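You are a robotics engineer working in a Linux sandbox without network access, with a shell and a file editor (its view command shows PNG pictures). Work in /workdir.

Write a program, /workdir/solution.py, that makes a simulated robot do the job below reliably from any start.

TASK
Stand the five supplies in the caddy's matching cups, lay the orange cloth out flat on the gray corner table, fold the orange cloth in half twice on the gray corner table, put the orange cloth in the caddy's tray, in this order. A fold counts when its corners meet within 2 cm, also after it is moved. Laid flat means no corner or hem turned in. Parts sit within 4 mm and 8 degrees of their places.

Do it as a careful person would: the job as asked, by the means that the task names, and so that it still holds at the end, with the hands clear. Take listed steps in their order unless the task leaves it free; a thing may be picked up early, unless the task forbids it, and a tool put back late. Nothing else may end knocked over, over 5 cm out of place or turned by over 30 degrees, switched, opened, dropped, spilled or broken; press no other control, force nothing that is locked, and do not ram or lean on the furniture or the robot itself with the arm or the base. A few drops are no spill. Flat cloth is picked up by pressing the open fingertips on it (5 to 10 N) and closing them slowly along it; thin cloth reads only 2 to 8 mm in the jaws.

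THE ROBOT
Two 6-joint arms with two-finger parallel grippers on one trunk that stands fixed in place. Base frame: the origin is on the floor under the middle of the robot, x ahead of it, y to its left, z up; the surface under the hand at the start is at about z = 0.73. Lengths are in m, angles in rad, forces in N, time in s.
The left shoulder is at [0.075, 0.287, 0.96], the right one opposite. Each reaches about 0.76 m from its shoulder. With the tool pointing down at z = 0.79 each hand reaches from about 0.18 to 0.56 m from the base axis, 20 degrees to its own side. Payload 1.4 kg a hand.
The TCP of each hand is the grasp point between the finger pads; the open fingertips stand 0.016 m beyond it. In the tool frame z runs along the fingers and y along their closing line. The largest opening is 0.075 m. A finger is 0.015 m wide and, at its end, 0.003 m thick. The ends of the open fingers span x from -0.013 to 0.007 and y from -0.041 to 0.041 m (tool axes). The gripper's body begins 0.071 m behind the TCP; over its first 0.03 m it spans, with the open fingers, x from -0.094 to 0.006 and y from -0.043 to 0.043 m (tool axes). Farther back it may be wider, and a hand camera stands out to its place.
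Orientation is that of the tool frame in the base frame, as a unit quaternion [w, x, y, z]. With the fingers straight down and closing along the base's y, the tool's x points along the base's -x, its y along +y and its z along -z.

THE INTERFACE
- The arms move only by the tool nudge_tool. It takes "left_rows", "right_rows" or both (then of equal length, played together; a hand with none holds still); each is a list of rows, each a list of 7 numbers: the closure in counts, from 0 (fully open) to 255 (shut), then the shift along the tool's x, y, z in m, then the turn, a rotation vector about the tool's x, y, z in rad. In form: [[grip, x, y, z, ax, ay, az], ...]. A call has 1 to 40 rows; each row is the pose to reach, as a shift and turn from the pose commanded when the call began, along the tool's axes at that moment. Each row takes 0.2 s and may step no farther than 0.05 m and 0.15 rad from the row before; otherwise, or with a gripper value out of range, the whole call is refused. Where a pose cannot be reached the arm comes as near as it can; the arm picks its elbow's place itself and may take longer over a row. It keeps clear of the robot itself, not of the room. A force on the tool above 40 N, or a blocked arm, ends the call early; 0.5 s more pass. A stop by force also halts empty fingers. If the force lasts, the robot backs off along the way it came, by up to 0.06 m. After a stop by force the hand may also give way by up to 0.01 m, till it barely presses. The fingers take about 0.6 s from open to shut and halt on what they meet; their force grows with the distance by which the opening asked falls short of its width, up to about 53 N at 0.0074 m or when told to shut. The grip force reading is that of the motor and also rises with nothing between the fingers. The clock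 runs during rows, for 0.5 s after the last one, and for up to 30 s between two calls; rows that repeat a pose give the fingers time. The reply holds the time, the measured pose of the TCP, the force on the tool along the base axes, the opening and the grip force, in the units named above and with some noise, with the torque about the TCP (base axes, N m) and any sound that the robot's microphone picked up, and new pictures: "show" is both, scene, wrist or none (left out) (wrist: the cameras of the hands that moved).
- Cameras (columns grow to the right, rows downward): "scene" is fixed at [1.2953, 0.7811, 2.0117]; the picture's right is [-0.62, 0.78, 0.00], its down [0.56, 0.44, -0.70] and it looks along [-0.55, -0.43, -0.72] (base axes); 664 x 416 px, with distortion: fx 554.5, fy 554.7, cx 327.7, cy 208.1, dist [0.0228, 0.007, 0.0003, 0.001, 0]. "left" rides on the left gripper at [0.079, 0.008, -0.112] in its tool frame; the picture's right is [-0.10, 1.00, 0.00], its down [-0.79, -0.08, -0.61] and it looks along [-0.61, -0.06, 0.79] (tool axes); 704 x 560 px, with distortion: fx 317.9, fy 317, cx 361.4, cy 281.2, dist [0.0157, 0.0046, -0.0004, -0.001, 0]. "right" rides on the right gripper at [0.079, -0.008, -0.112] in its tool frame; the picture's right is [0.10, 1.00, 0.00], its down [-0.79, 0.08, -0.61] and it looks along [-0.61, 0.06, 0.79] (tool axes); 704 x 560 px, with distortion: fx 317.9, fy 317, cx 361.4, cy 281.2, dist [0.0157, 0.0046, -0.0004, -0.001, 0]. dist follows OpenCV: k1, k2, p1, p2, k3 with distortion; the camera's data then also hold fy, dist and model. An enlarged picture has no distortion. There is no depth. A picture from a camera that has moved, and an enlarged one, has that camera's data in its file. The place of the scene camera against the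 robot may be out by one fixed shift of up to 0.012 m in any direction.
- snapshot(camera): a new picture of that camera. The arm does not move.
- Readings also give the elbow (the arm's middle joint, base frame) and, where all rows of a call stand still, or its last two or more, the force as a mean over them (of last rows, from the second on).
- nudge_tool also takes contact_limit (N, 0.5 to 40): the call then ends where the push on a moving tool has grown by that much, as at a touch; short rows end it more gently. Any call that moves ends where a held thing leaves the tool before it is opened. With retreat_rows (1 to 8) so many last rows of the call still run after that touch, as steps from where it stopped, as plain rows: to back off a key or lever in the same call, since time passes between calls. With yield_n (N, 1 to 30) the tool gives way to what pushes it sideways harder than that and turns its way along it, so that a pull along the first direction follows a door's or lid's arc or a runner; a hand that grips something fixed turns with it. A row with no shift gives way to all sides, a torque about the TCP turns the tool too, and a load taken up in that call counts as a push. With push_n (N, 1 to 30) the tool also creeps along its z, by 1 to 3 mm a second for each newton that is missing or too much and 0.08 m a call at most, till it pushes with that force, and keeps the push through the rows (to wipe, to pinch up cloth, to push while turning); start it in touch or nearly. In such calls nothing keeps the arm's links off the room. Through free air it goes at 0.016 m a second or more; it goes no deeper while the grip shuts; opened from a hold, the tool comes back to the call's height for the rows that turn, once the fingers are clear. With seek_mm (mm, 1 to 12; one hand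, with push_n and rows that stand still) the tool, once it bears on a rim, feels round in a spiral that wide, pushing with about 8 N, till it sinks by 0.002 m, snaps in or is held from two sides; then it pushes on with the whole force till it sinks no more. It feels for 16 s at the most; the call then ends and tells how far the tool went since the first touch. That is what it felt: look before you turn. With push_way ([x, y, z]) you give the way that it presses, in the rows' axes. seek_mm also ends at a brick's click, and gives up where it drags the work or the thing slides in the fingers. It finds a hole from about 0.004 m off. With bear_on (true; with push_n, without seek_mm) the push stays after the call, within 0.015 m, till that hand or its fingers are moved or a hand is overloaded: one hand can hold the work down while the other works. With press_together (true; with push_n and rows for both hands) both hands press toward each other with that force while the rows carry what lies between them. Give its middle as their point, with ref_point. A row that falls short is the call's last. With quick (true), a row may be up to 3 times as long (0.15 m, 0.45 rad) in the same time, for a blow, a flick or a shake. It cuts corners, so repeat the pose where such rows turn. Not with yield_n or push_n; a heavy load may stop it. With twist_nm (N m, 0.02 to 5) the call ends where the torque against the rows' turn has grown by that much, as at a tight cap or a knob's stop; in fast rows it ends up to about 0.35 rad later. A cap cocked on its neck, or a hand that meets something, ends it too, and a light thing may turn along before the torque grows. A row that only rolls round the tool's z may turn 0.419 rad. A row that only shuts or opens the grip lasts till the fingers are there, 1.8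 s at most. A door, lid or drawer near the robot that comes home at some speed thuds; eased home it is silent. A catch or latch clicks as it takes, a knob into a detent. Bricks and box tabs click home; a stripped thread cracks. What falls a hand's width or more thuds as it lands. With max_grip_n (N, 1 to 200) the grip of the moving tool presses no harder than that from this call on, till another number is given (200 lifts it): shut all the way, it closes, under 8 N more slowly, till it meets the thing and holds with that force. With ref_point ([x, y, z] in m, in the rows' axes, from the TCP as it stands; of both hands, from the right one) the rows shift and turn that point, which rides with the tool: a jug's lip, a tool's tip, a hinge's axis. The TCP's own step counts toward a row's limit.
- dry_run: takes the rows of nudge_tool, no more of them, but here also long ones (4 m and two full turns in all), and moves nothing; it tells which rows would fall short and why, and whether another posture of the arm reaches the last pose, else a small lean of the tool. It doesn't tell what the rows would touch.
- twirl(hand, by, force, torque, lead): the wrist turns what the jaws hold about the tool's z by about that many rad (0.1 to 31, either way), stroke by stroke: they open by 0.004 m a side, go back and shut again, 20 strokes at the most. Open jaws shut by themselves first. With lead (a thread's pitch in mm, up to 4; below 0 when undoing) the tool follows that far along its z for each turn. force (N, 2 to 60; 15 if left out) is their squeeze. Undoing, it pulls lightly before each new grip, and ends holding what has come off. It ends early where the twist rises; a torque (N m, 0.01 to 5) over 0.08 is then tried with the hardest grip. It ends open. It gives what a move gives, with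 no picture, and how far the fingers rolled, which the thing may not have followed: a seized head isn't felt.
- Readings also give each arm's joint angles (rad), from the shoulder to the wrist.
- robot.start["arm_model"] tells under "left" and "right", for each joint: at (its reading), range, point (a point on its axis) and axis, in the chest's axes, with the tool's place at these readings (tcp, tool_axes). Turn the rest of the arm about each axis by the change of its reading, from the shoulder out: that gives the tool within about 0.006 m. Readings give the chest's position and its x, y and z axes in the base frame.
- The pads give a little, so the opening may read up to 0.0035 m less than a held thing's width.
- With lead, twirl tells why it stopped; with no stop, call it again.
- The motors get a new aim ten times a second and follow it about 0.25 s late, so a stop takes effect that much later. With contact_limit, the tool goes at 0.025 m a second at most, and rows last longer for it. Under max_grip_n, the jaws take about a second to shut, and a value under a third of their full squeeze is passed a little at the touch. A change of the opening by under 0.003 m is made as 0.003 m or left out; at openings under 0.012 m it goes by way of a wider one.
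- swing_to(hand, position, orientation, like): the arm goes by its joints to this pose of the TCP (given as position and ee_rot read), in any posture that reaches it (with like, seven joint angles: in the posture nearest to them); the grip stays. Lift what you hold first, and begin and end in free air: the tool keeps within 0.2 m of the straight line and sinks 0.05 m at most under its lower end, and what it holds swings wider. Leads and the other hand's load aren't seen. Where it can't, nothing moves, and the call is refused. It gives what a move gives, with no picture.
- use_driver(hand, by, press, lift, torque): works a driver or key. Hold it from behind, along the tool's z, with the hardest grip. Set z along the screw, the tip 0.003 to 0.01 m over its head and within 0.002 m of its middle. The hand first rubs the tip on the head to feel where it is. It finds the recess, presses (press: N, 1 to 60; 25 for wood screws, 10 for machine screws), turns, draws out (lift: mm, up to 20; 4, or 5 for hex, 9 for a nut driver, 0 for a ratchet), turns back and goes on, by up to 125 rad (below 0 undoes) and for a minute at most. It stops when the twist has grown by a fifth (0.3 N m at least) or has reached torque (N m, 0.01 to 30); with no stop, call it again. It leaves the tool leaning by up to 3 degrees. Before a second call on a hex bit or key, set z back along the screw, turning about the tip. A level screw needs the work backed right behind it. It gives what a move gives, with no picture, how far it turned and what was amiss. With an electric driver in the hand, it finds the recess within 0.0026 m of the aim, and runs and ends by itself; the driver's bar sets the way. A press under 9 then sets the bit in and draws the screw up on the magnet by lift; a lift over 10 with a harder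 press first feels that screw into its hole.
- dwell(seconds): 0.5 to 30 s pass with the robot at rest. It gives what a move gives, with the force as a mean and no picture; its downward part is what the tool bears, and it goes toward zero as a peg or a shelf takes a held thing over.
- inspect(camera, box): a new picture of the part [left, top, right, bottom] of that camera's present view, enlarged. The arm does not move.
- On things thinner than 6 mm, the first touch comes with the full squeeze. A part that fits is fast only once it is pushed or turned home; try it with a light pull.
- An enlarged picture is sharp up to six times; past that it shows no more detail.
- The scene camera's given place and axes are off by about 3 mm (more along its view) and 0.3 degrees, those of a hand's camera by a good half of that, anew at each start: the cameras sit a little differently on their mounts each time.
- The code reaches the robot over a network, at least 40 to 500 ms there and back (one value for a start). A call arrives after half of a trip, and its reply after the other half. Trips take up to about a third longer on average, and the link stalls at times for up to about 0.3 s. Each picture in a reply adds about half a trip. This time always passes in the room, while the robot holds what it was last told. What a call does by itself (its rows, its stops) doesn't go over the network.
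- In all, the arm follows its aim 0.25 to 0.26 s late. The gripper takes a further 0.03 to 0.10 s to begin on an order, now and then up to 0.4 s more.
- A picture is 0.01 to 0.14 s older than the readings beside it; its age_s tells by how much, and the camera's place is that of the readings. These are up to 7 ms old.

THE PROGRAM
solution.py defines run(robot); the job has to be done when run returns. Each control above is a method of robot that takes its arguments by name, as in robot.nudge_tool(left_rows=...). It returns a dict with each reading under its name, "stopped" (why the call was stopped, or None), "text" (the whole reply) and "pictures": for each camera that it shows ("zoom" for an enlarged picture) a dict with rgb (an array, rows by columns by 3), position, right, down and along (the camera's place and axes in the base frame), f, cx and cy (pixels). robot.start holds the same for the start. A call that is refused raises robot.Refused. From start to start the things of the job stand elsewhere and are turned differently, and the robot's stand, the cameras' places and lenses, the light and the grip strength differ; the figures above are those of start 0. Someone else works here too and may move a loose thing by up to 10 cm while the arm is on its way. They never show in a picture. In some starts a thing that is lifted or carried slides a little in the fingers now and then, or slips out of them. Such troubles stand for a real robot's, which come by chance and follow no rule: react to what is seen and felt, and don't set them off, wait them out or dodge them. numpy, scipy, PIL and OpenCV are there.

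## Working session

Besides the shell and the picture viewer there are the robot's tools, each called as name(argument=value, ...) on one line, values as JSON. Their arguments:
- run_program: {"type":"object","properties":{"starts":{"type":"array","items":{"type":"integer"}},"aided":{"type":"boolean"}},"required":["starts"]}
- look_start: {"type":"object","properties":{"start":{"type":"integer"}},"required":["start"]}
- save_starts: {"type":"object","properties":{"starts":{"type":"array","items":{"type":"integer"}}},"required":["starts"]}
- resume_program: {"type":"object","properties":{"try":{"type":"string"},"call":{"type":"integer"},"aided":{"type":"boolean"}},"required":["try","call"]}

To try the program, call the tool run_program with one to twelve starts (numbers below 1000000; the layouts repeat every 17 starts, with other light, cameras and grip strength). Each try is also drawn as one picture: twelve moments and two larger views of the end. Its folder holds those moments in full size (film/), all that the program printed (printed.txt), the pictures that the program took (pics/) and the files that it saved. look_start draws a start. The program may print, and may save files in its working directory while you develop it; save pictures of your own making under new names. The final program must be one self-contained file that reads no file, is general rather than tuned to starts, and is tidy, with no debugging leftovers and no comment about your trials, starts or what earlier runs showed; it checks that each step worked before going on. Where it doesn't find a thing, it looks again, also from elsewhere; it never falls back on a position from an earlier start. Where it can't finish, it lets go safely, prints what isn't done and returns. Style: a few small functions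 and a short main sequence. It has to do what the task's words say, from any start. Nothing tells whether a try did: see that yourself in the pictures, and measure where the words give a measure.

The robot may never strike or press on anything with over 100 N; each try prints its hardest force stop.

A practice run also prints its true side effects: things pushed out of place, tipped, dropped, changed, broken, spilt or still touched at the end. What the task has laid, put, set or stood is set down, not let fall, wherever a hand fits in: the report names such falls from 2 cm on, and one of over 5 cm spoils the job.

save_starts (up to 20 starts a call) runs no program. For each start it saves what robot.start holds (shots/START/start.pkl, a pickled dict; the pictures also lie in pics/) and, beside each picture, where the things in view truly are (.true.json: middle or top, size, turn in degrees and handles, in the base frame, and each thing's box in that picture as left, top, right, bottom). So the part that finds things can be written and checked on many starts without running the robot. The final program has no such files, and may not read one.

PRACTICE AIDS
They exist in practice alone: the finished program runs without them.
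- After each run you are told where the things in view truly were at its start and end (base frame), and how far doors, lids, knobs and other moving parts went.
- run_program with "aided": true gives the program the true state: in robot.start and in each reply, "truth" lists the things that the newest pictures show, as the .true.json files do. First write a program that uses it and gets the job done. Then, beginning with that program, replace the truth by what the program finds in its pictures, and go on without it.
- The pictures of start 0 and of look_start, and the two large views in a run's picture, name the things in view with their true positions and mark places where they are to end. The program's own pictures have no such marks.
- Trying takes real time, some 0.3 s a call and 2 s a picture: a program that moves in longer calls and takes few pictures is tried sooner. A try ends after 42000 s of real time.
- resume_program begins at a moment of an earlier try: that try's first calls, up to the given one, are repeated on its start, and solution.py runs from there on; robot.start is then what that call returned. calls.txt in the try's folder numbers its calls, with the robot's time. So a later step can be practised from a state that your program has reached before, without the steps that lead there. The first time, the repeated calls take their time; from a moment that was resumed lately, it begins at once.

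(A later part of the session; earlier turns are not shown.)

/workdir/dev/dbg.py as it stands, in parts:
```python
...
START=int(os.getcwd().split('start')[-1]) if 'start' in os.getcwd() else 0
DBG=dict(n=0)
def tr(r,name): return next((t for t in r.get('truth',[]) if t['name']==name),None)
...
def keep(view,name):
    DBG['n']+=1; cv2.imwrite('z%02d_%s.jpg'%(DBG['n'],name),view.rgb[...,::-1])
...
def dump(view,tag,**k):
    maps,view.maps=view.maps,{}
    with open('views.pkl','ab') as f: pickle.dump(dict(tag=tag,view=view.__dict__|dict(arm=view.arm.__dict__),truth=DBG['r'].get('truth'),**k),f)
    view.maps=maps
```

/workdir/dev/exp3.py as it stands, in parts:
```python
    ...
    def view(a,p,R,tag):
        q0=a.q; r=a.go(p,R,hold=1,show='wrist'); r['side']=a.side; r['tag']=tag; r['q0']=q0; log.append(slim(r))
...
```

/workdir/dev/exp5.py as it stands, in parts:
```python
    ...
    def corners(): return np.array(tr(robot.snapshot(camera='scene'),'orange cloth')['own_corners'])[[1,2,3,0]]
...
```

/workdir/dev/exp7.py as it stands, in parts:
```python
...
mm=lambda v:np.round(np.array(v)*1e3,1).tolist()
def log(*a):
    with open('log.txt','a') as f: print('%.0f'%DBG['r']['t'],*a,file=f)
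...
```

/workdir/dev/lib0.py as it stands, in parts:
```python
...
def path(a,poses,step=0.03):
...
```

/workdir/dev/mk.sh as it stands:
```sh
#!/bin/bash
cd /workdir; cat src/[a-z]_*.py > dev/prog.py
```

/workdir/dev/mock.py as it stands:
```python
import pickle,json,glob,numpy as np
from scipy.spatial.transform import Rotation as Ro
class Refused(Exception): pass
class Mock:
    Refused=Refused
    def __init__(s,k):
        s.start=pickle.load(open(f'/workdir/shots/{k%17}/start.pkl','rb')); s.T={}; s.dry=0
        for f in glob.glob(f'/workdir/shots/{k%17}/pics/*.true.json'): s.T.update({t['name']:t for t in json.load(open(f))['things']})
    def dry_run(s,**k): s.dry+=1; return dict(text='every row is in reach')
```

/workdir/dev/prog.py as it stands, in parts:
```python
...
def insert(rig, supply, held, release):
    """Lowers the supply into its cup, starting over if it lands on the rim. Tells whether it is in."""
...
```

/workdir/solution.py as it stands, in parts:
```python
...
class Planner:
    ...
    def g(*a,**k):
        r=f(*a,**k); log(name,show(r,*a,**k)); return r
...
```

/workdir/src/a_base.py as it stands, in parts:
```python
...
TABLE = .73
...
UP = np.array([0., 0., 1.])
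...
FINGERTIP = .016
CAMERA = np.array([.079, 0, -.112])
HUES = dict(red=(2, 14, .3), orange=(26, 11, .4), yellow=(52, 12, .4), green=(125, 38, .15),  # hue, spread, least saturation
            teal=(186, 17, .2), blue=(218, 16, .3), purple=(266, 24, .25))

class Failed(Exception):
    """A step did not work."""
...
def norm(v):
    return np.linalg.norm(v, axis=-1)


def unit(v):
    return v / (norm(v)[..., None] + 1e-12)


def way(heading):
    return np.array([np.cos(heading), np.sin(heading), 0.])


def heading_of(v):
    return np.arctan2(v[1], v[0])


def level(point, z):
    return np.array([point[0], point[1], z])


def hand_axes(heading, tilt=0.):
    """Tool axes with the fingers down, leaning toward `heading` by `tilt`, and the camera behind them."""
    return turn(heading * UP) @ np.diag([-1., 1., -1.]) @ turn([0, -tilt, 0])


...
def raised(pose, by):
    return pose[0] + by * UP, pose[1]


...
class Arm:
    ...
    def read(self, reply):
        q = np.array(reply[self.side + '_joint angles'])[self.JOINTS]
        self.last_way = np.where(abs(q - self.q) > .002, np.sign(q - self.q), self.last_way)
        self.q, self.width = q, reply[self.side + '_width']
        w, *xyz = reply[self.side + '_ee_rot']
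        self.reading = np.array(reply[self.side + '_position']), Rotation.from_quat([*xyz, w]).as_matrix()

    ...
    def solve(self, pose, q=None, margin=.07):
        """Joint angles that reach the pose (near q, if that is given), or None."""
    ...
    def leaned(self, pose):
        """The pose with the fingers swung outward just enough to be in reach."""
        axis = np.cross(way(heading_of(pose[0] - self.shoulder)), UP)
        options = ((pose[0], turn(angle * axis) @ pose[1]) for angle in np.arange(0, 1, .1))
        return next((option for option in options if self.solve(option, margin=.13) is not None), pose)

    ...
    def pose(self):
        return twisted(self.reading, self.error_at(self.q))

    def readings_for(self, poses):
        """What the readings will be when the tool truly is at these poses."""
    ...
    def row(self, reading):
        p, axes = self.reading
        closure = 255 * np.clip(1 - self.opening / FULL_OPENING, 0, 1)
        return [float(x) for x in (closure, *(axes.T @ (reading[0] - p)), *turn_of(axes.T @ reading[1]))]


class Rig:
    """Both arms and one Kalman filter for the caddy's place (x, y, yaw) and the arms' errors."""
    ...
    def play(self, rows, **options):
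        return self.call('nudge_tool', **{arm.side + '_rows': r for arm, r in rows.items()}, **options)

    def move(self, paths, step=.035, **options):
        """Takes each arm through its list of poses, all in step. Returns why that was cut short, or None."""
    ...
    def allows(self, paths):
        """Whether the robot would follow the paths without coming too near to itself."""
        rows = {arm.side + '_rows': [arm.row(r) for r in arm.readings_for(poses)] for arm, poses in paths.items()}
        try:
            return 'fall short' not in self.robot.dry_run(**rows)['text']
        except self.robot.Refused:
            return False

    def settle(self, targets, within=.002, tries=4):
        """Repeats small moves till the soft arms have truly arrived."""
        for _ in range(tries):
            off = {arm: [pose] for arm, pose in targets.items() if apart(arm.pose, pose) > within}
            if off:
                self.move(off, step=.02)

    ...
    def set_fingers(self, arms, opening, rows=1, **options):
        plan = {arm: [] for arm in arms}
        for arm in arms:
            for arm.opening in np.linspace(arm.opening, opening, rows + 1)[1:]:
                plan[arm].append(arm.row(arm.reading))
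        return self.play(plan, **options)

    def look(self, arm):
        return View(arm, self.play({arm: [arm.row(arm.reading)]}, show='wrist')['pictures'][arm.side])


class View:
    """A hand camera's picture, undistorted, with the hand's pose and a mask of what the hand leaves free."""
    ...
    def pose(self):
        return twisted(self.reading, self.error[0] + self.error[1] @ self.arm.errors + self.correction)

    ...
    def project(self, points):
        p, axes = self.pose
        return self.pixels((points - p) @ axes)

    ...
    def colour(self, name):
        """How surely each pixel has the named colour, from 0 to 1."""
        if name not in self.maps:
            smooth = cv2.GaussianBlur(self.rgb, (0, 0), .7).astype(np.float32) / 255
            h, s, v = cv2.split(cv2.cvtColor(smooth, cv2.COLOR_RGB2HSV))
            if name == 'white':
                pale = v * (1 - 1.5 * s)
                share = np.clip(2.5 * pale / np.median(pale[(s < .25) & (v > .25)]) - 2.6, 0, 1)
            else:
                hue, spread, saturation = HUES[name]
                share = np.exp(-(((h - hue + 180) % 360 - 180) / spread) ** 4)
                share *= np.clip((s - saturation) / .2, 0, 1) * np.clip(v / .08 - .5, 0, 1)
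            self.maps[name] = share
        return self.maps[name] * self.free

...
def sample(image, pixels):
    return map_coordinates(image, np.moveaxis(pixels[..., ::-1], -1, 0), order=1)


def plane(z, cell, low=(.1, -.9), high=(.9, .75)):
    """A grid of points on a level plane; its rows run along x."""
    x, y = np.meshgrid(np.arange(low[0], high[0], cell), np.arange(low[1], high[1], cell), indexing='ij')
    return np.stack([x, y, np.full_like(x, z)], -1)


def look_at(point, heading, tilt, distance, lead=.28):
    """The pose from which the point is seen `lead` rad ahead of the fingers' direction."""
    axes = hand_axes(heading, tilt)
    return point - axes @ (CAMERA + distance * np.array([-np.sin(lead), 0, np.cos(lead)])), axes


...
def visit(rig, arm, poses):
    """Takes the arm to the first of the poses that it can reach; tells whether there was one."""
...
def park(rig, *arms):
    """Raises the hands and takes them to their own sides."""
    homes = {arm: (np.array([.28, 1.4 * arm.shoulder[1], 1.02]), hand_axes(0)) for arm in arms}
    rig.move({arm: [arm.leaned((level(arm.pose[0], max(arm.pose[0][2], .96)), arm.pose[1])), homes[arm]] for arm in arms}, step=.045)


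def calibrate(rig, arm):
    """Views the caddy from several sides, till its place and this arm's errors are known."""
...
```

View /workdir/dev/s1.png

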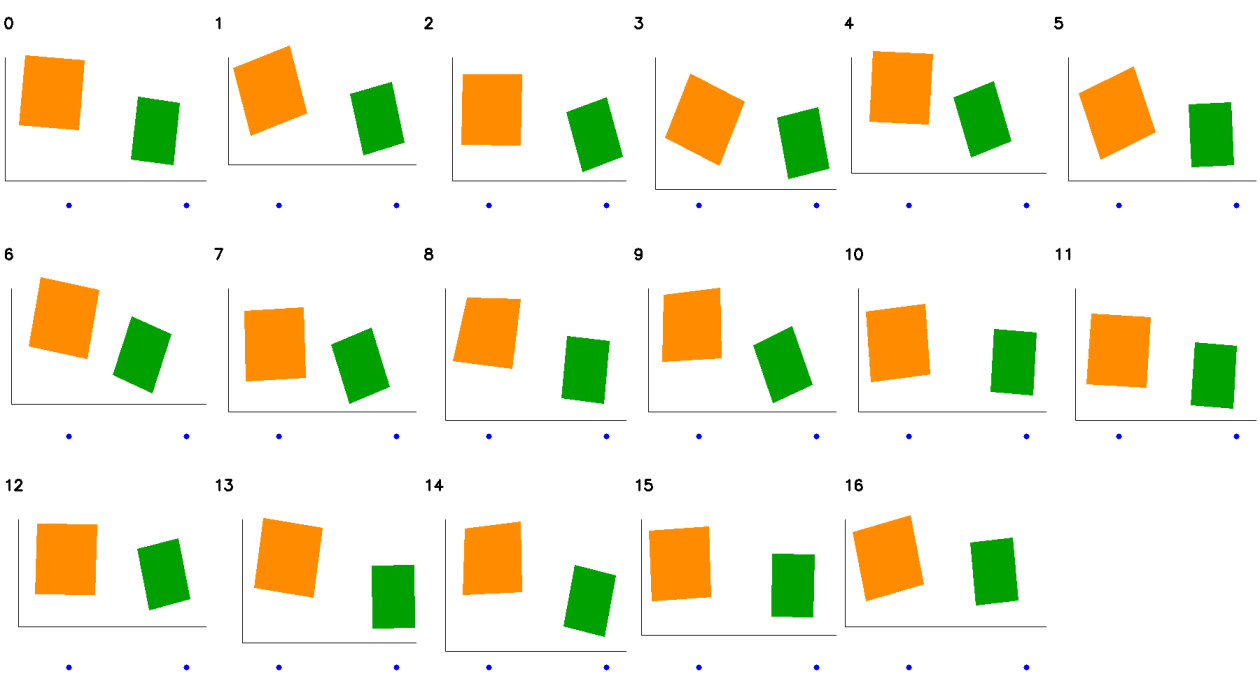

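```bash
cd /workdir; cat > src/e_see.py <<'E'


# ---------------------------------------------------------------- seeing the cloth

CLOTH_CELL = .002


class Outline:
    """The cloth as the views show it from above. Its corners go round from the near right one to the near left one."""

    def __init__(self, views, z=TABLE + .002):
        grid = plane(z, CLOTH_CELL, (.1, -.45), (.9, .8))
        pixels = [view.project(grid) for view in views]
        seen = sum(sample(view.free, at) for view, at in zip(views, pixels))
        orange = sum(sample(view.colour('orange'), at) for view, at in zip(views, pixels)) > .5 * np.maximum(seen, 1)
        _, labels, stats, _ = cv2.connectedComponentsWithStats(cv2.morphologyEx(np.uint8(orange), cv2.MORPH_OPEN, np.ones((2, 2))))
        mask = labels == 1 + np.argmax(np.r_[stats[1:, 4], 0])
        self.points, self.area = grid[mask], mask.sum() * CLOTH_CELL ** 2
        self.whole = self.area > .003 and (seen[cv2.dilate(np.uint8(mask), np.ones((5, 5))) > 0] > 0).all()
        if self.area > .003:
            angle = np.radians((cv2.minAreaRect(np.float32(self.points[:, :2]))[2] + 45) % 90 - 45)
            self.corners = np.array([self.points[np.argmax(self.points @ way(angle + k * np.pi / 4))] for k in (-3, -1, 1, 3)])
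            self.sides = norm(np.roll(self.corners, -1, 0) - self.corners)


def see_cloth(rig, point):
    """Looks down at the cloth with the left hand, from more places if need be, till all its outline has been seen."""
    arm, views = rig.left, []
    arm.opening = 0
    for swing, shift in (-1.2, 0), (.3, 0), (-.6, -.2), (1.2, 0), (-.6, .1), (0, -.3):
        aim = level(point, TABLE) + [0, shift, 0]
        heading = heading_of(aim - arm.shoulder)
        if visit(rig, arm, (look_at(aim, heading + swing * less, tilt, distance, .25)
                            for distance in (.45, .4) for less in (1, .6) for tilt in (.1, .3, -.1, .5, .7))):
            views.append(rig.look(arm))
            cloth = Outline(views)
            if cloth.whole:
                return cloth
            if cloth.area > .003:
                point = cloth.points.mean(0) - [0, shift, 0]
    raise Failed('the cloth was not found')
E
cat > src/f_cloth.py <<'E'


# ---------------------------------------------------------------- handling the cloth

NEAREST = .25  # the work keeps this far ahead of the base, so that it stays on the table


def fingertip(pose):
    return pose[0] + pose[1] @ [np.clip(-.05 * pose[1][2, 0] - .004, -.013, .005), 0, FINGERTIP]


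def tip_at(point, axes, height=0.):
    """The pose that has the fingertips so far above this point of the table."""
    return level(point, TABLE + height) - fingertip((0, axes)), axes


def touching(arm, point, height=0.):
    """A pose with shut fingers over the point, leaning outward as far as the reach asks for."""
    heading = heading_of(point - arm.shoulder)
    poses = [tip_at(point, hand_axes(heading, tilt), height) for tilt in np.arange(.45 if arm.side == 'right' else 0, .85, .1)]
    return next((pose for pose in poses if arm.solve(raised(pose, .02), margin=.12) is not None), poses[-1])


def slide(rig, ends, distance):
    """Presses on the two ends of an edge, the right hand's first, and draws the cloth straight outward by them."""
    along = unit(ends[1] - ends[0])
    out = np.cross(UP, along)
    spots = {rig.right: ends[0] + .02 * (along - out), rig.left: ends[1] - .02 * (along + out)}
    if (ends[1] - ends[0]) @ way(np.pi / 4) < 0:
        out = -out
    return spots, out
E
python - <<'E'
import re
s=open('/workdir/src/f_cloth.py').read()
s=s[:s.index('def slide')]+'''def slide(rig, cloth, corner, distance):
    """Presses on the near right corner and on the one next to it, and draws the cloth outward by the edge between them."""
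    ends, arms = cloth.corners[[0, corner]], (rig.right, rig.left)
    along = unit(ends[1] - ends[0])
    out = np.cross(UP, along) * np.sign(np.cross(UP, along) @ (ends[0] - cloth.points.mean(0)))
    spots = ends - .02 * out + np.outer([.025, -.025], along)
    for arm in arms:
        arm.opening = 0
    way_in = {arm: [touching(arm, spot, height) for height in (.1, .02)] for arm, spot in zip(arms, spots)}
    if not rig.allows(way_in):
        return False
    rig.move(way_in, step=.04)
    rig.settle({arm: touching(arm, spot, .006) for arm, spot in zip(arms, spots)}, .004, 2)
    rig.play({arm: [arm.row(arm.reading)] * 5 for arm in arms}, push_n=5)
    rig.move({arm: [tip_at(fingertip(arm.pose) + distance * out, arm.pose[1], fingertip(arm.pose)[2] - TABLE)] for arm in arms},
             step=.012, push_n=5)
    rig.move({arm: [raised(arm.pose, .02), arm.leaned(raised(arm.pose, .08))] for arm in arms}, step=.02)
    return True
'''
open('/workdir/src/f_cloth.py','w').write(s)
E
dev/mk.sh; cat > dev/v2.py <<'E'
import sys; sys.path.insert(0,'dev')
import numpy as np,cv2,prog as M
from mock import Mock
np.set_printoptions(suppress=True,precision=2,linewidth=200)
tiles=[]
for k in range(17):
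    m=Mock(k); rig=M.Rig(m); v=M.View(rig.left,m.start['pictures']['left']); o=M.Outline([v])
    hsv=cv2.cvtColor(v.rgb.astype(np.float32)/255,cv2.COLOR_RGB2HSV); px=v.project(o.points); H=M.sample(hsv[...,0],px); S=M.sample(hsv[...,1],px)
    print(k,o.whole,'%.3f'%o.area,np.percentile(H,[2,50,98]),np.percentile(S,[2,50,98]),o.sides if o.area>.003 else '')
    im=v.rgb.copy(); im[v.colour('orange')>.5]=(255,0,255); tiles.append(cv2.resize(im,None,fx=.3,fy=.3))
tiles.append(tiles[0]*0); cv2.imwrite('dev/s1.png',np.vstack([np.hstack(tiles[i:i+6]) for i in(0,6,12)])[...,::-1])
E
python dev/v2.py
```

```text
0 False 0.041 [27.62 28.96 29.92] [0.5  0.56 0.68] [0.09 0.27 0.18 0.25]
1 False 0.011 [28.85 30.75 32.48] [0.5  0.55 0.6 ] [0.08 0.15 0.04 0.2 ]
2 False 0.051 [22.97 24.88 26.44] [0.53 0.64 0.77] [0.13 0.27 0.27 0.22]
3 False 0.041 [27.39 29.28 30.58] [0.5  0.58 0.68] [0.29 0.07 0.3  0.22]
4 False 0.021 [24.75 27.11 28.79] [0.53 0.65 0.73] [0.01 0.28 0.18 0.24]
5 False 0.052 [26.88 28.61 29.82] [0.5  0.6  0.71] [0.34 0.1  0.29 0.29]
6 False 0.037 [25.89 27.89 29.33] [0.52 0.6  0.72] [0.28 0.29 0.18 0.28]
7 False 0.058 [27.05 29.1  31.01] [0.51 0.6  0.72] [0.01 0.36 0.1  0.43]
8 False 0.052 [25.55 30.23 33.5 ] [0.52 0.62 0.76] [0.09 0.3  0.13 0.33]
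9 False 0.047 [22.8  26.47 27.59] [0.56 0.64 0.73] [0.28 0.28 0.22 0.29]
10 False 0.059 [22.94 24.44 25.81] [0.57 0.66 0.78] [0.33 0.14 0.3  0.2 ]
11 False 0.052 [27.21 29.04 30.5 ] [0.5  0.61 0.73] [0.13 0.29 0.26 0.2 ]
12 False 0.041 [21.37 22.57 23.92] [0.56 0.66 0.78] [0.38 0.18 0.28 0.02]
13 False 0.033 [26.73 28.16 29.51] [0.5  0.57 0.69] [0.07 0.29 0.15 0.22]
14 False 0.041 [22.86 24.89 26.19] [0.55 0.62 0.73] [0.24 0.33 0.09 0.2 ]
15 False 0.045 [28.32 30.32 31.56] [0.51 0.57 0.69] [0.1  0.26 0.18 0.24]
16 False 0.046 [27.11 28.67 29.87] [0.5  0.57 0.67] [0.25 0.15 0.19 0.25]
```

View /workdir/dev/s1.png

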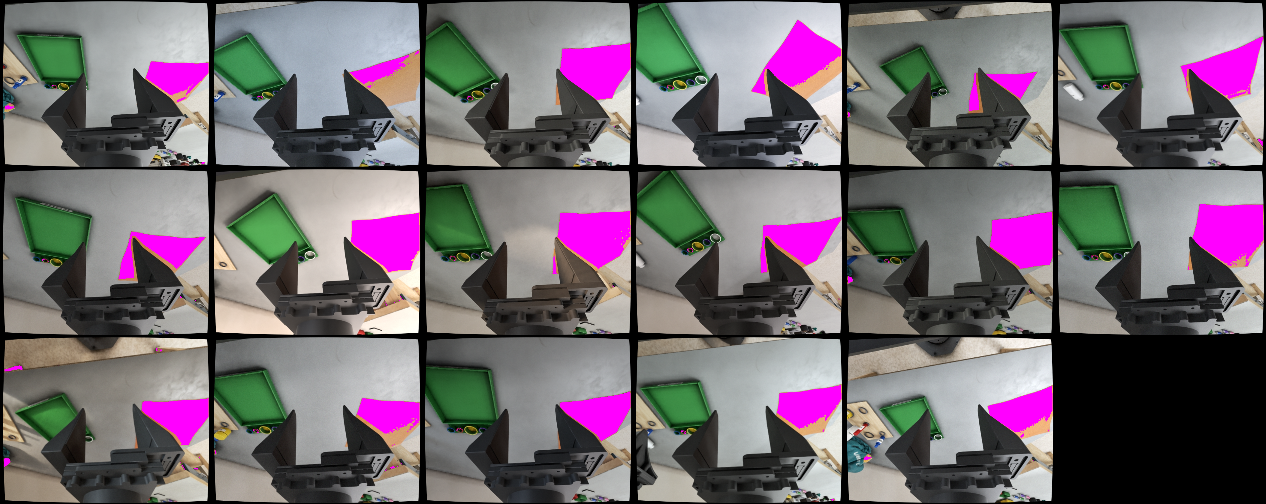

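```bash
cd /workdir; cat > dev/v2.py <<'E'
import sys; sys.path.insert(0,'dev')
import numpy as np,cv2,prog as M,glob
from mock import Mock
np.set_printoptions(suppress=True,precision=2,linewidth=200)
tiles=[]
def sat(rgb):
    f=cv2.GaussianBlur(rgb,(0,0),.7).astype(np.float32)/255
    h,s,v=cv2.split(cv2.cvtColor(f,cv2.COLOR_RGB2HSV)); g=np.median(f[(s<.25)&(v>.3)],0)
    return cv2.split(cv2.cvtColor(f*(g.mean()/g),cv2.COLOR_RGB2HSV)),g
ims=[Mock(k).start['pictures']['left']['rgb'] for k in(0,1,4,7,8,12,14,15,16)]+[cv2.imread(f)[...,::-1] for f in('runs/011_start3/z01_shut.jpg','runs/011_start37/z01_shut.jpg','runs/011_start54/z01_shut.jpg')]
for rgb in ims:
    (h,s,v),g=sat(np.ascontiguousarray(rgb)); ok=(abs(h-27)<11)&(v>.15); im=rgb.copy()
    for th,c in((.25,(0,0,255)),(.32,(0,255,0)),(.4,(255,255,0)),(.5,(255,0,255))): im[ok&(s>th)]=c
    tiles.append(cv2.resize(im,None,fx=.42,fy=.42)); print(g,end='')
cv2.imwrite('dev/s1.png',np.vstack([np.hstack(tiles[i:i+4]) for i in(0,4,8)])[...,::-1])
E
python dev/v2.py
```

```text
[0.66 0.67 0.65][0.64 0.68 0.72][0.55 0.56 0.54][0.78 0.75 0.72][0.61 0.6  0.57][0.55 0.53 0.49][0.54 0.54 0.54][0.67 0.69 0.67][0.73 0.73 0.71][0.7  0.71 0.71][0.67 0.7  0.69][0.73 0.73 0.72]
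```

View /workdir/dev/s1.png

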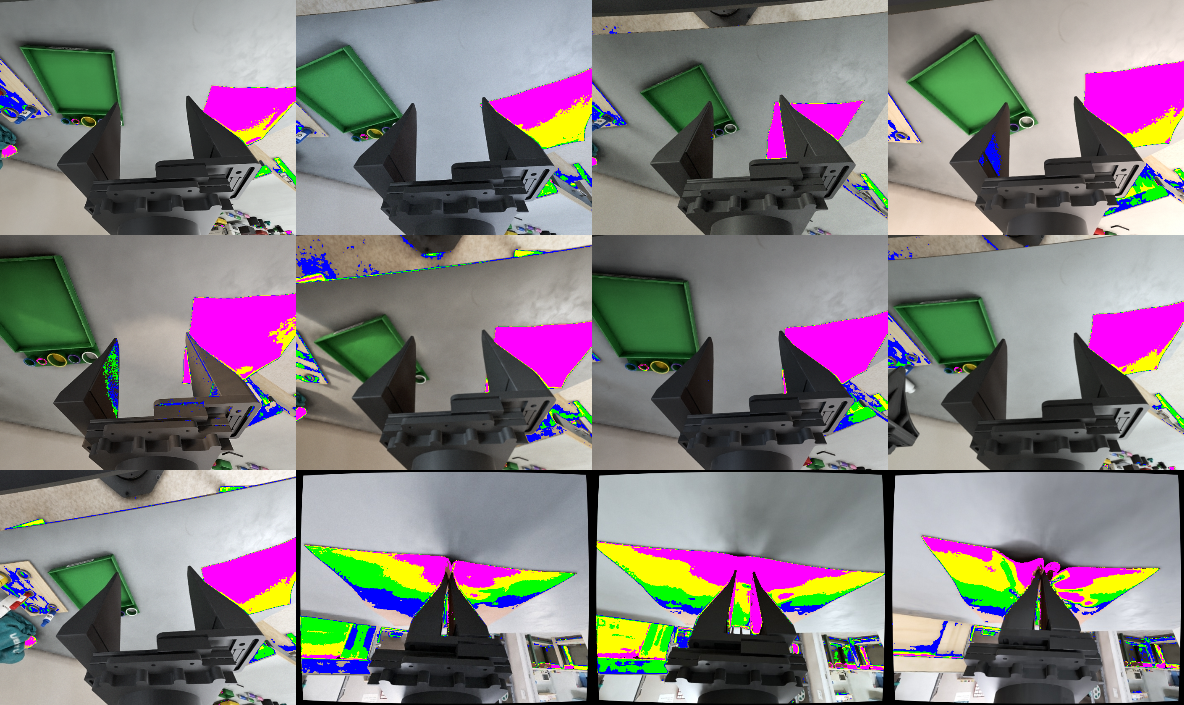

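```bash
cd /workdir; python - <<'E'
s=open('src/a_base.py').read()
s=s.replace("""HUES = dict(red=(2, 14, .3), orange=(26, 11, .4), yellow=(52, 12, .4), green=(125, 38, .15),  # hue, spread, least saturation
""","""HUES = dict(red=(2, 14, .3), yellow=(52, 12, .4), green=(125, 38, .15),  # hue, spread, least saturation
""")
s=s.replace("""            else:
                hue, spread, saturation = HUES[name]""","""            elif name == 'orange':  # its saturation, with the table taken as neutral gray
                h, s, v = cv2.split(cv2.cvtColor(smooth / np.median(smooth[(s < .25) & (v > .25)], 0), cv2.COLOR_RGB2HSV))
                share = s * (abs(h - 27) < 13) * (v > .15)
            else:
                hue, spread, saturation = HUES[name]""")
open('src/a_base.py','w').write(s)
s=open('src/e_see.py').read()
s=s.replace("""        orange = sum(sample(view.colour('orange'), at) for view, at in zip(views, pixels)) > .5 * np.maximum(seen, 1)
""","""        orange = sum(orange_at(view, grid) * 1. for view in views) > .49 * np.maximum(seen, 1)
""").replace("""        pixels = [view.project(grid) for view in views]
        seen = sum(sample(view.free, at) for view, at in zip(views, pixels))
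""","""        seen = sum(sample(view.free, view.project(grid)) for view in views)
""").replace('''class Outline:''','''def orange_at(view, points):
    """Whether the view shows cloth at the points; it looks paler the more aslant it is seen."""
    return sample(view.colour('orange'), view.project(points)) > .17 + .2 * unit(view.eye - points)[..., 2]


class Outline:''')
open('src/e_see.py','w').write(s)
s=open('dev/exp7.py').read()
s+='''
def run_probe(robot):
    rig=Rig(robot); R,L=rig.right,rig.left; rig.set_fingers(rig.arms,0)
    rig.move({R:[(np.array([.3,-.15,.95]),hand_axes(.5,.3))],L:[(np.array([.35,.35,.95]),hand_axes(0,0))]})
    rng=np.random.default_rng(START); out=[]
    while len(out)<700:
        c=np.array([rng.uniform(.28,.5),rng.uniform(-.05,.35),0]); phi=rng.uniform(-.2,2.2); sep=rng.choice([.275,.12]); h=rng.choice([.005,.005,.18])
        tR=rng.uniform(.2,.8); face=rng.random()<.5; tL=rng.uniform(0,.8) if face else rng.uniform(-.4,.5)
        P={R:tip_at(c-way(phi)*sep/2,hand_axes(phi,tR),h),L:tip_at(c+way(phi)*sep/2,hand_axes(phi+np.pi*face,tL),h)}
        P={a:a.leaned(p) for a,p in P.items()}; Q={a:a.solve(p,margin=.1) for a,p in P.items()}
        if any(q is None for q in Q.values()): continue
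        mid={R:R.leaned((level(P[R][0]+[-.03,-.1,0],.93),P[R][1])),L:L.leaned((level(P[L][0]+[0,.08,0],.93),P[L][1]))}
        try: t=robot.dry_run(**{a.side+'_rows':[a.row(r) for r in a.readings_for([mid[a],P[a]])] for a in P})['text']
        except robot.Refused as e: t='refused '+str(e)
        out.append(dict(c=c,phi=phi,sep=sep,h=h,tR=tR,tL=tL,face=face,qR=Q[R],qL=Q[L],text=t))
    pickle.dump(out,open('probe.pkl','wb'))
def true_corners(rig):
    t=tr(rig.robot.snapshot(camera='scene'),'orange cloth'); C=np.array(t['own_corners']); return C,t['lies_open'],t['top_z']
def show_cloth(rig,cloth,name):
    C,op,top=true_corners(rig); err=[mm((c-C[norm(C-c).argmin()])[:2]) for c in cloth.corners]
    log(name,'sides',mm(cloth.sides),'area %.3f'%cloth.area,'true',mm(norm(C-np.roll(C,1,0))),op,top,'NR',mm(cloth.corners[0][:2]),'err',err); keep(DBG['v'],name)
def run_slide(robot):
    rig=Rig(robot); R,L=rig.right,rig.left
    rig.set_fingers(rig.arms,0); park(rig,L,R); calibrate(rig,R); park(rig,R); calibrate(rig,L)
    cloth=see_cloth(rig,[.5,.33]); show_cloth(rig,cloth,'start')
    log(slide(rig,cloth,3,cloth.corners[[0,3],0].min()-NEAREST)); park(rig,R)
    cloth=see_cloth(rig,[.4,.33]); show_cloth(rig,cloth,'near')
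    log(slide(rig,cloth,1,.1)); park(rig,R)
    cloth=see_cloth(rig,[.4,.25]); show_cloth(rig,cloth,'right')
def run(robot):
    DBG['cap']=430
    try: {71:run_probe,51:run_slide,67:run_slide,52:run_slide}.get(START,run_supplies)(robot)
    except TimeUp: print('time up')
'''
open('dev/exp8.py','w').write(s)
E
dev/mk.sh; cat dev/prog.py dev/dbg.py dev/exp8.py > solution.py; cat > dev/lint.py <<'E'
import sys,symtable,builtins
src=open(sys.argv[1]).read(); top=symtable.symtable(src,'x','exec'); G={s.get_name() for s in top.get_symbols() if s.is_assigned() or s.is_imported() or s.is_namespace()}
def walk(t):
    for s in t.get_symbols():
        if s.is_global() and s.is_referenced() and s.get_name() not in G and not hasattr(builtins,s.get_name()): print('undefined',s.get_name(),'in',t.get_name())
    for c in t.get_children(): walk(c)
walk(top)
E
python dev/lint.py solution.py; python - <<'E'
import sys; sys.path.insert(0,'/workdir/dev')
import prog as M,numpy as np
from mock import Mock
for k in (0,3,7):
    m=Mock(k); rig=M.Rig(m); o=M.Outline([M.View(rig.left,m.start['pictures']['left'])]); print(o.whole,o.area,o.corners.round(3).tolist())
E
```

```text
False 0.04872 [[0.376, 0.256, 0.732], [0.46, 0.244, 0.732], [0.664, 0.468, 0.732], [0.406, 0.502, 0.732]]
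False 0.059267999999999994 [[0.234, 0.202, 0.732], [0.492, 0.058, 0.732], [0.572, 0.332, 0.732], [0.424, 0.416, 0.732]]
False 0.05976 [[0.32, 0.166, 0.732], [0.338, 0.166, 0.732], [0.618, 0.4, 0.732], [0.608, 0.492, 0.732]]
```

run_program(starts=[17,1,4,22,8,71,51,67], aided=true)

```text
start 17: the program ran to its end; ended at 431 s after 386 calls; force stops 1, the hardest at 71 N; side effects: bed needles is still touched; picture: runs/015_start17/film.png
truly, at the start (base frame, m): green caddy middle [0.383, -0.144, 0.742], turned -97.0 degrees; alcohol bottle middle [0.412, -0.538, 0.748], turned -1.0 degrees; glue stick middle [0.354, -0.466, 0.778], turned -104.0 degrees; grease jar middle [0.279, -0.436, 0.758], turned -84.0 degrees; needle tube middle [0.349, -0.388, 0.773], turned -84.0 degrees; oil bottle middle [0.42, -0.341, 0.771], turned -84.0 degrees; orange cloth middle [0.554, 0.382, 0.731], its own corners [[0.41, 0.551, 0.731], [0.387, 0.249, 0.731], [0.689, 0.22, 0.731], [0.709, 0.519, 0.714]], 100% lying open; gray corner table top [0.456, -0.085, 0.73], turned -90.0 degrees; caddy's tray top [0.348, -0.14, 0.734], turned -97.0 degrees; supplies board middle [0.349, -0.388, 0.736], turned -84.0 degrees; teal t-shirt middle [0.529, -0.59, 0.772], its own corners (two of the hem, then the upper outer ends) [[0.434, -0.6, 0.732], [0.55, -0.577, 0.731], [0.434, -0.664, 0.74], [0.452, -0.527, 0.733]], the middle of its top edge [0.613, -0.642, 0.74], 11% lying open
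truly, at the end (base frame, m): green caddy middle [0.381, -0.147, 0.742], turned -98.0 degrees; alcohol bottle middle [0.412, -0.538, 0.748], turned -1.0 degrees; glue stick middle [0.461, -0.129, 0.771], turned -169.0 degrees; grease jar middle [0.48, -0.174, 0.756], turned -35.0 degrees; needle tube middle [0.333, -0.181, 0.905], turned -5.0 degrees; oil bottle middle [0.469, -0.252, 0.769], turned -88.0 degrees; orange cloth middle [0.554, 0.382, 0.731], its own corners [[0.41, 0.551, 0.731], [0.387, 0.249, 0.731], [0.689, 0.22, 0.731], [0.709, 0.519, 0.714]], 100% lying open; gray corner table top [0.456, -0.085, 0.73], turned -90.0 degrees; caddy's tray top [0.346, -0.142, 0.734], turned -98.0 degrees; supplies board middle [0.346, -0.387, 0.736], turned -84.0 degrees
time up

start 1: the program ran to its end; ended at 430 s after 304 calls; force stops 0; side effects: bed glue is still touched; picture: runs/015_start1/film.png
truly, at the start (base frame, m): green caddy middle [0.437, -0.204, 0.742], turned -76.0 degrees; alcohol bottle middle [0.362, -0.483, 0.783], turned -87.0 degrees; glue stick middle [0.363, -0.407, 0.778], turned -93.0 degrees; grease jar middle [0.413, -0.549, 0.756], turned -146.0 degrees; needle tube middle [0.436, -0.451, 0.773], turned -93.0 degrees; oil bottle middle [0.513, -0.415, 0.771], turned -93.0 degrees; orange cloth middle [0.563, 0.342, 0.731], its own corners [[0.365, 0.441, 0.731], [0.461, 0.155, 0.731], [0.751, 0.246, 0.731], [0.655, 0.532, 0.733]], 100% lying open; gray corner table top [0.526, -0.156, 0.73], turned -90.0 degrees; caddy's tray top [0.403, -0.212, 0.734], turned -76.0 degrees; supplies board middle [0.436, -0.451, 0.736], turned -93.0 degrees; teal t-shirt middle [0.6, -0.661, 0.772], its own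 corners (two of the hem, then the upper outer ends) [[0.504, -0.671, 0.732], [0.621, -0.648, 0.731], [0.505, -0.735, 0.74], [0.523, -0.597, 0.733]], the middle of its top edge [0.683, -0.713, 0.74], 11% lying open
truly, at the end (base frame, m): green caddy middle [0.448, -0.233, 0.742], turned -86.0 degrees; alcohol bottle middle [0.543, -0.14, 0.781], turned -79.0 degrees; glue stick middle [0.545, -0.183, 0.795], turned -177.0 degrees; grease jar middle [0.55, -0.237, 0.756], turned -70.0 degrees; needle tube middle [0.393, -0.173, 0.742], turned -31.0 degrees; oil bottle middle [0.531, -0.321, 0.769], turned -83.0 degrees; orange cloth middle [0.563, 0.342, 0.731], its own corners [[0.365, 0.441, 0.731], [0.461, 0.155, 0.731], [0.751, 0.246, 0.731], [0.655, 0.532, 0.733]], 100% lying open; gray corner table top [0.526, -0.156, 0.73], turned -90.0 degrees; caddy's tray top [0.413, -0.236, 0.734], turned -86.0 degrees; supplies board middle [0.434, -0.449, 0.736], turned -93.0 degrees
time up

start 4: the program ran to its end; ended at 191 s after 520 calls; force stops 0; side effects: none; picture: runs/015_start4/film.png
truly, at the start (base frame, m): green caddy middle [0.433, -0.077, 0.742], turned -71.0 degrees; alcohol bottle middle [0.362, -0.584, 0.748], turned 0.0 degrees; glue stick middle [0.442, -0.556, 0.743], turned -178.0 degrees; grease jar middle [0.257, -0.513, 0.758], turned 166.0 degrees; needle tube middle [0.36, -0.433, 0.773], turned -87.0 degrees; oil bottle middle [0.433, -0.389, 0.771], turned -87.0 degrees; orange cloth middle [0.574, 0.335, 0.731], its own corners [[0.425, 0.499, 0.731], [0.411, 0.197, 0.731], [0.714, 0.177, 0.731], [0.728, 0.479, 0.733]], 100% lying open; gray corner table top [0.491, -0.12, 0.73], turned -90.0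 degrees; caddy's tray top [0.4, -0.088, 0.734], turned -71.0 degrees; supplies board middle [0.361, -0.433, 0.736], turned -87.0 degrees; teal t-shirt middle [0.564, -0.625, 0.772], its own corners (two of the hem, then the upper outer ends) [[0.469, -0.635, 0.732], [0.586, -0.613, 0.731], [0.47, -0.7, 0.74], [0.488, -0.562, 0.733]], the middle of its top edge [0.648, -0.678, 0.74], 11% lying open
truly, at the end (base frame, m): green caddy middle [0.433, -0.077, 0.742], turned -71.0 degrees; alcohol bottle middle [0.362, -0.584, 0.748], turned 0.0 degrees; glue stick middle [0.442, -0.556, 0.743], turned -178.0 degrees; grease jar middle [0.257, -0.514, 0.758], turned 166.0 degrees; needle tube middle [0.36, -0.433, 0.773], turned -86.0 degrees; oil bottle middle [0.56, -0.13, 0.769], turned -107.0 degrees; orange cloth middle [0.574, 0.335, 0.731], its own corners [[0.425, 0.499, 0.731], [0.411, 0.197, 0.731], [0.714, 0.177, 0.731], [0.728, 0.479, 0.733]], 100% lying open; gray corner table top [0.491, -0.12, 0.73], turned -90.0 degrees; caddy's tray top [0.4, -0.088, 0.734], turned -71.0 degrees; supplies board middle [0.36, -0.433, 0.736], turned -86.0 degrees; teal t-shirt middle [0.564, -0.625, 0.772], its own corners (two of the hem, then the upper outer ends) [[0.469, -0.635, 0.732], [0.586, -0.613, 0.731], [0.47, -0.7, 0.74], [0.488, -0.562, 0.733]], the middle of its top edge [0.648, -0.678, 0.74], 11% lying open
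not in their cups: grease jar, needle tube, alcohol bottle, glue stick
real 488

start 22: the program ran to its end; ended at 431 s after 321 calls; force stops 1, the hardest at 43 N; side effects: bed needles is still touched; bed oil is still touched; picture: runs/015_start22/film.png
truly, at the start (base frame, m): green caddy middle [0.367, -0.172, 0.742], turned -87.0 degrees; alcohol bottle middle [0.51, -0.393, 0.748], turned -82.0 degrees; glue stick middle [0.253, -0.408, 0.778], turned -87.0 degrees; grease jar middle [0.258, -0.488, 0.758], turned -87.0 degrees; needle tube middle [0.33, -0.444, 0.773], turned -87.0 degrees; oil bottle middle [0.318, -0.507, 0.771], turned 61.0 degrees; orange cloth middle [0.467, 0.307, 0.731], its own corners [[0.262, 0.392, 0.731], [0.379, 0.113, 0.731], [0.661, 0.224, 0.731], [0.545, 0.503, 0.733]], 100% lying open; gray corner table top [0.456, -0.156, 0.73], turned -90.0 degrees; caddy's tray top [0.332, -0.174, 0.734], turned -87.0 degrees; supplies board middle [0.33, -0.444, 0.736], turned -87.0 degrees; teal t-shirt middle [0.529, -0.661, 0.772], its own corners (two of the hem, then the upper outer ends) [[0.434, -0.671, 0.732], [0.55, -0.648, 0.731], [0.434, -0.735, 0.74], [0.452, -0.597, 0.733]], the middle of its top edge [0.613, -0.713, 0.74], 11% lying open
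truly, at the end (base frame, m): green caddy middle [0.352, -0.161, 0.742], turned -86.0 degrees; alcohol bottle middle [0.51, -0.393, 0.748], turned -82.0 degrees; glue stick middle [0.253, -0.406, 0.778], turned -87.0 degrees; grease jar middle [0.455, -0.167, 0.757], turned -3.0 degrees; needle tube middle [0.48, -0.198, 0.8], turned -176.0 degrees; oil bottle middle [0.462, -0.242, 0.77], turned 73.0 degrees; orange cloth middle [0.467, 0.307, 0.731], its own corners [[0.262, 0.392, 0.731], [0.379, 0.113, 0.731], [0.661, 0.224, 0.731], [0.545, 0.503, 0.733]], 100% lying open; gray corner table top [0.456, -0.156, 0.73], turned -90.0 degrees; caddy's tray top [0.317, -0.164, 0.734], turned -86.0 degrees; supplies board middle [0.33, -0.442, 0.736], turned -87.0 degrees
time up

start 8: the program ran to its end; ended at 431 s after 285 calls; force stops 0; side effects: none; picture: runs/015_start8/film.png
truly, at the start (base frame, m): green caddy middle [0.349, -0.195, 0.742], turned -96.0 degrees; alcohol bottle middle [0.386, -0.565, 0.783], turned 32.0 degrees; glue stick middle [0.22, -0.447, 0.778], turned -90.0 degrees; grease jar middle [0.182, -0.56, 0.758], turned 28.0 degrees; needle tube middle [0.295, -0.487, 0.773], turned -90.0 degrees; oil bottle middle [0.295, -0.611, 0.74], turned 4.0 degrees; orange cloth middle [0.526, 0.305, 0.73], its own corners [[0.389, 0.48, 0.731], [0.354, 0.179, 0.731], [0.655, 0.138, 0.731], [0.662, 0.41, 0.674]], 100% lying open; gray corner table top [0.42, -0.191, 0.73], turned -90.0 degrees; caddy's tray top [0.315, -0.191, 0.734], turned -96.0 degrees; supplies board middle [0.295, -0.487, 0.736], turned -90.0 degrees; teal t-shirt middle [0.493, -0.696, 0.772], its own corners (two of the hem, then the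 upper outer ends) [[0.398, -0.706, 0.732], [0.515, -0.683, 0.731], [0.399, -0.77, 0.74], [0.417, -0.633, 0.733]], the middle of its top edge [0.577, -0.749, 0.74], 11% lying open
truly, at the end (base frame, m): green caddy middle [0.344, -0.157, 0.742], turned -88.0 degrees; alcohol bottle middle [0.443, -0.071, 0.781], turned 87.0 degrees; glue stick middle [0.3, -0.201, 0.776], turned -99.0 degrees; grease jar middle [0.446, -0.165, 0.756], turned 23.0 degrees; needle tube middle [0.425, -0.227, 0.742], turned -180.0 degrees; oil bottle middle [0.295, -0.611, 0.74], turned 4.0 degrees; orange cloth middle [0.526, 0.305, 0.73], its own corners [[0.389, 0.48, 0.731], [0.354, 0.179, 0.731], [0.655, 0.138, 0.731], [0.662, 0.41, 0.674]], 100% lying open; gray corner table top [0.42, -0.191, 0.73], turned -90.0 degrees; caddy's tray top [0.309, -0.158, 0.734], turned -88.0 degrees; supplies board middle [0.294, -0.486, 0.736], turned -90.0 degrees
time up

start 71: the program ran to its end; ended at 72 s after 702 calls; force stops 0; side effects: none; picture: runs/015_start71/film.png
truly, at the start (base frame, m): green caddy middle [0.33, -0.234, 0.742], turned -78.0 degrees; alcohol bottle middle [0.491, -0.486, 0.748], turned -91.0 degrees; glue stick middle [0.31, -0.553, 0.778], turned -151.0 degrees; grease jar middle [0.21, -0.584, 0.756], turned 16.0 degrees; needle tube middle [0.299, -0.495, 0.773], turned -94.0 degrees; oil bottle middle [0.336, -0.634, 0.74], turned -4.0 degrees; orange cloth middle [0.435, 0.264, 0.731], its own corners [[0.356, 0.471, 0.731], [0.233, 0.195, 0.731], [0.508, 0.066, 0.731], [0.63, 0.342, 0.733]], 100% lying open; gray corner table top [0.42, -0.191, 0.73], turned -90.0 degrees; caddy's tray top [0.296, -0.241, 0.734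], turned -78.0 degrees; supplies board middle [0.299, -0.495, 0.736], turned -94.0 degrees; teal t-shirt middle [0.493, -0.696, 0.772], its own corners (two of the hem, then the upper outer ends) [[0.398, -0.706, 0.732], [0.515, -0.683, 0.731], [0.399, -0.77, 0.74], [0.417, -0.633, 0.733]], the middle of its top edge [0.577, -0.749, 0.74], 11% lying open
truly, at the end (base frame, m): green caddy middle [0.33, -0.234, 0.742], turned -78.0 degrees; alcohol bottle middle [0.491, -0.486, 0.748], turned -91.0 degrees; glue stick middle [0.31, -0.553, 0.778], turned -151.0 degrees; grease jar middle [0.21, -0.584, 0.756], turned 16.0 degrees; needle tube middle [0.299, -0.495, 0.773], turned -94.0 degrees; oil bottle middle [0.336, -0.634, 0.74], turned -4.0 degrees; orange cloth middle [0.435, 0.264, 0.731], its own corners [[0.356, 0.471, 0.731], [0.233, 0.195, 0.731], [0.508, 0.066, 0.731], [0.63, 0.342, 0.733]], 100% lying open; gray corner table top [0.42, -0.191, 0.73], turned -90.0 degrees; caddy's tray top [0.296, -0.241, 0.734], turned -78.0 degrees; supplies board middle [0.299, -0.495, 0.736], turned -94.0 degrees

start 51: the program crashed; ended at 67 s after 47 calls; force stops 0; side effects: none; picture: runs/015_start51/film.png
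truly, at the start (base frame, m): green caddy middle [0.383, -0.144, 0.742], turned -97.0 degrees; alcohol bottle middle [0.412, -0.538, 0.748], turned -1.0 degrees; glue stick middle [0.354, -0.466, 0.778], turned -104.0 degrees; grease jar middle [0.279, -0.436, 0.758], turned -84.0 degrees; needle tube middle [0.349, -0.388, 0.773], turned -84.0 degrees; oil bottle middle [0.42, -0.341, 0.771], turned -84.0 degrees; orange cloth middle [0.554, 0.382, 0.731], its own corners [[0.41, 0.551, 0.731], [0.387, 0.249, 0.731], [0.689, 0.22, 0.731], [0.709, 0.519, 0.714]], 100% lying open; gray corner table top [0.456, -0.085, 0.73], turned -90.0 degrees; caddy's tray top [0.348, -0.14, 0.734], turned -97.0 degrees; supplies board middle [0.349, -0.388, 0.736], turned -84.0 degrees; teal t-shirt middle [0.529, -0.59, 0.772], its own corners (two of the hem, then the upper outer ends) [[0.434, -0.6, 0.732], [0.55, -0.577, 0.731], [0.434, -0.664, 0.74], [0.452, -0.527, 0.733]], the middle of its top edge [0.613, -0.642, 0.74], 11% lying open
truly, at the end (base frame, m): green caddy middle [0.383, -0.144, 0.742], turned -97.0 degrees; alcohol bottle middle [0.412, -0.538, 0.748], turned -1.0 degrees; glue stick middle [0.354, -0.466, 0.778], turned -104.0 degrees; grease jar middle [0.279, -0.436, 0.758], turned -84.0 degrees; needle tube middle [0.349, -0.388, 0.773], turned -84.0 degrees; oil bottle middle [0.42, -0.341, 0.771], turned -84.0 degrees; orange cloth middle [0.554, 0.382, 0.731], its own corners [[0.41, 0.551, 0.731], [0.387, 0.249, 0.731], [0.689, 0.22, 0.731], [0.709, 0.519, 0.714]], 100% lying open; gray corner table top [0.456, -0.085, 0.73], turned -90.0 degrees; caddy's tray top [0.348, -0.14, 0.734], turned -97.0 degrees; supplies board middle [0.349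, -0.388, 0.736], turned -84.0 degrees; teal t-shirt middle [0.529, -0.59, 0.772], its own corners (two of the hem, then the upper outer ends) [[0.434, -0.6, 0.732], [0.55, -0.577, 0.731], [0.434, -0.664, 0.74], [0.452, -0.527, 0.733]], the middle of its top edge [0.613, -0.642, 0.74], 11% lying open
Traceback (most recent call last):
  File "solution.py", line 1178, in run
    try: {71:run_probe,51:run_slide,67:run_slide,52:run_slide}.get(START,run_supplies)(robot)
         ~~~~~~~~~~~~~~~~~~~~~~~~~~~~~~~~~~~~~~~~~~~~~~~~~~~~~~~~~~~~~~~~~~~~~~~~~~~~~^^^^^^^
  File "solution.py", line 1171, in run_slide
    cloth=see_cloth(rig,[.5,.33]); show_cloth(rig,cloth,'start')
  File "solution.py", line 1020, in see_cloth
    raise Failed('the cloth was not found')
<run_path>.Failed: the cloth was not found

start 67: the program crashed; ended at 80 s after 45 calls; force stops 0; side effects: none; picture: runs/015_start67/film.png
truly, at the start (base frame, m): green caddy middle [0.476, -0.137, 0.742], turned -84.0 degrees; alcohol bottle middle [0.445, -0.456, 0.783], turned 175.0 degrees; glue stick middle [0.274, -0.489, 0.772], turned -22.0 degrees; grease jar middle [0.353, -0.423, 0.758], turned -90.0 degrees; needle tube middle [0.428, -0.384, 0.773], turned -90.0 degrees; oil bottle middle [0.53, -0.358, 0.771], turned -135.0 degrees; orange cloth middle [0.539, 0.402, 0.731], its own corners [[0.35, 0.516, 0.731], [0.422, 0.223, 0.731], [0.718, 0.291, 0.731], [0.645, 0.584, 0.733]], 100% lying open; gray corner table top [0.526, -0.085, 0.73], turned -90.0 degrees; caddy's tray top [0.441, -0.14, 0.734], turned -84.0 degrees; supplies board middle [0.428, -0.384, 0.736], turned -90.0 degrees; teal t-shirt middle [0.6, -0.59, 0.772], its own corners (two of the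 hem, then the upper outer ends) [[0.504, -0.6, 0.732], [0.621, -0.577, 0.731], [0.505, -0.664, 0.74], [0.523, -0.527, 0.733]], the middle of its top edge [0.683, -0.642, 0.74], 11% lying open
truly, at the end (base frame, m): green caddy middle [0.476, -0.137, 0.742], turned -84.0 degrees; alcohol bottle middle [0.445, -0.456, 0.783], turned 175.0 degrees; glue stick middle [0.274, -0.489, 0.772], turned -22.0 degrees; grease jar middle [0.353, -0.423, 0.758], turned -90.0 degrees; needle tube middle [0.428, -0.384, 0.773], turned -90.0 degrees; oil bottle middle [0.53, -0.358, 0.771], turned -135.0 degrees; orange cloth middle [0.539, 0.402, 0.731], its own corners [[0.35, 0.516, 0.731], [0.422, 0.223, 0.731], [0.718, 0.291, 0.731], [0.645, 0.584, 0.733]], 100% lying open; gray corner table top [0.526, -0.085, 0.73], turned -90.0 degrees; caddy's tray top [0.441, -0.14, 0.734], turned -84.0 degrees; supplies board middle [0.428, -0.384, 0.736], turned -90.0 degrees; teal t-shirt middle [0.6, -0.59, 0.772], its own corners (two of the hem, then the upper outer ends) [[0.504, -0.6, 0.732], [0.621, -0.577, 0.731], [0.505, -0.664, 0.74], [0.523, -0.527, 0.733]], the middle of its top edge [0.683, -0.642, 0.74], 11% lying open
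Traceback (most recent call last):
  File "solution.py", line 1178, in run
    try: {71:run_probe,51:run_slide,67:run_slide,52:run_slide}.get(START,run_supplies)(robot)
         ~~~~~~~~~~~~~~~~~~~~~~~~~~~~~~~~~~~~~~~~~~~~~~~~~~~~~~~~~~~~~~~~~~~~~~~~~~~~~^^^^^^^
  File "solution.py", line 1171, in run_slide
    cloth=see_cloth(rig,[.5,.33]); show_cloth(rig,cloth,'start')
  File "solution.py", line 1020, in see_cloth
    raise Failed('the cloth was not found')
<run_path>.Failed: the cloth was not found
```

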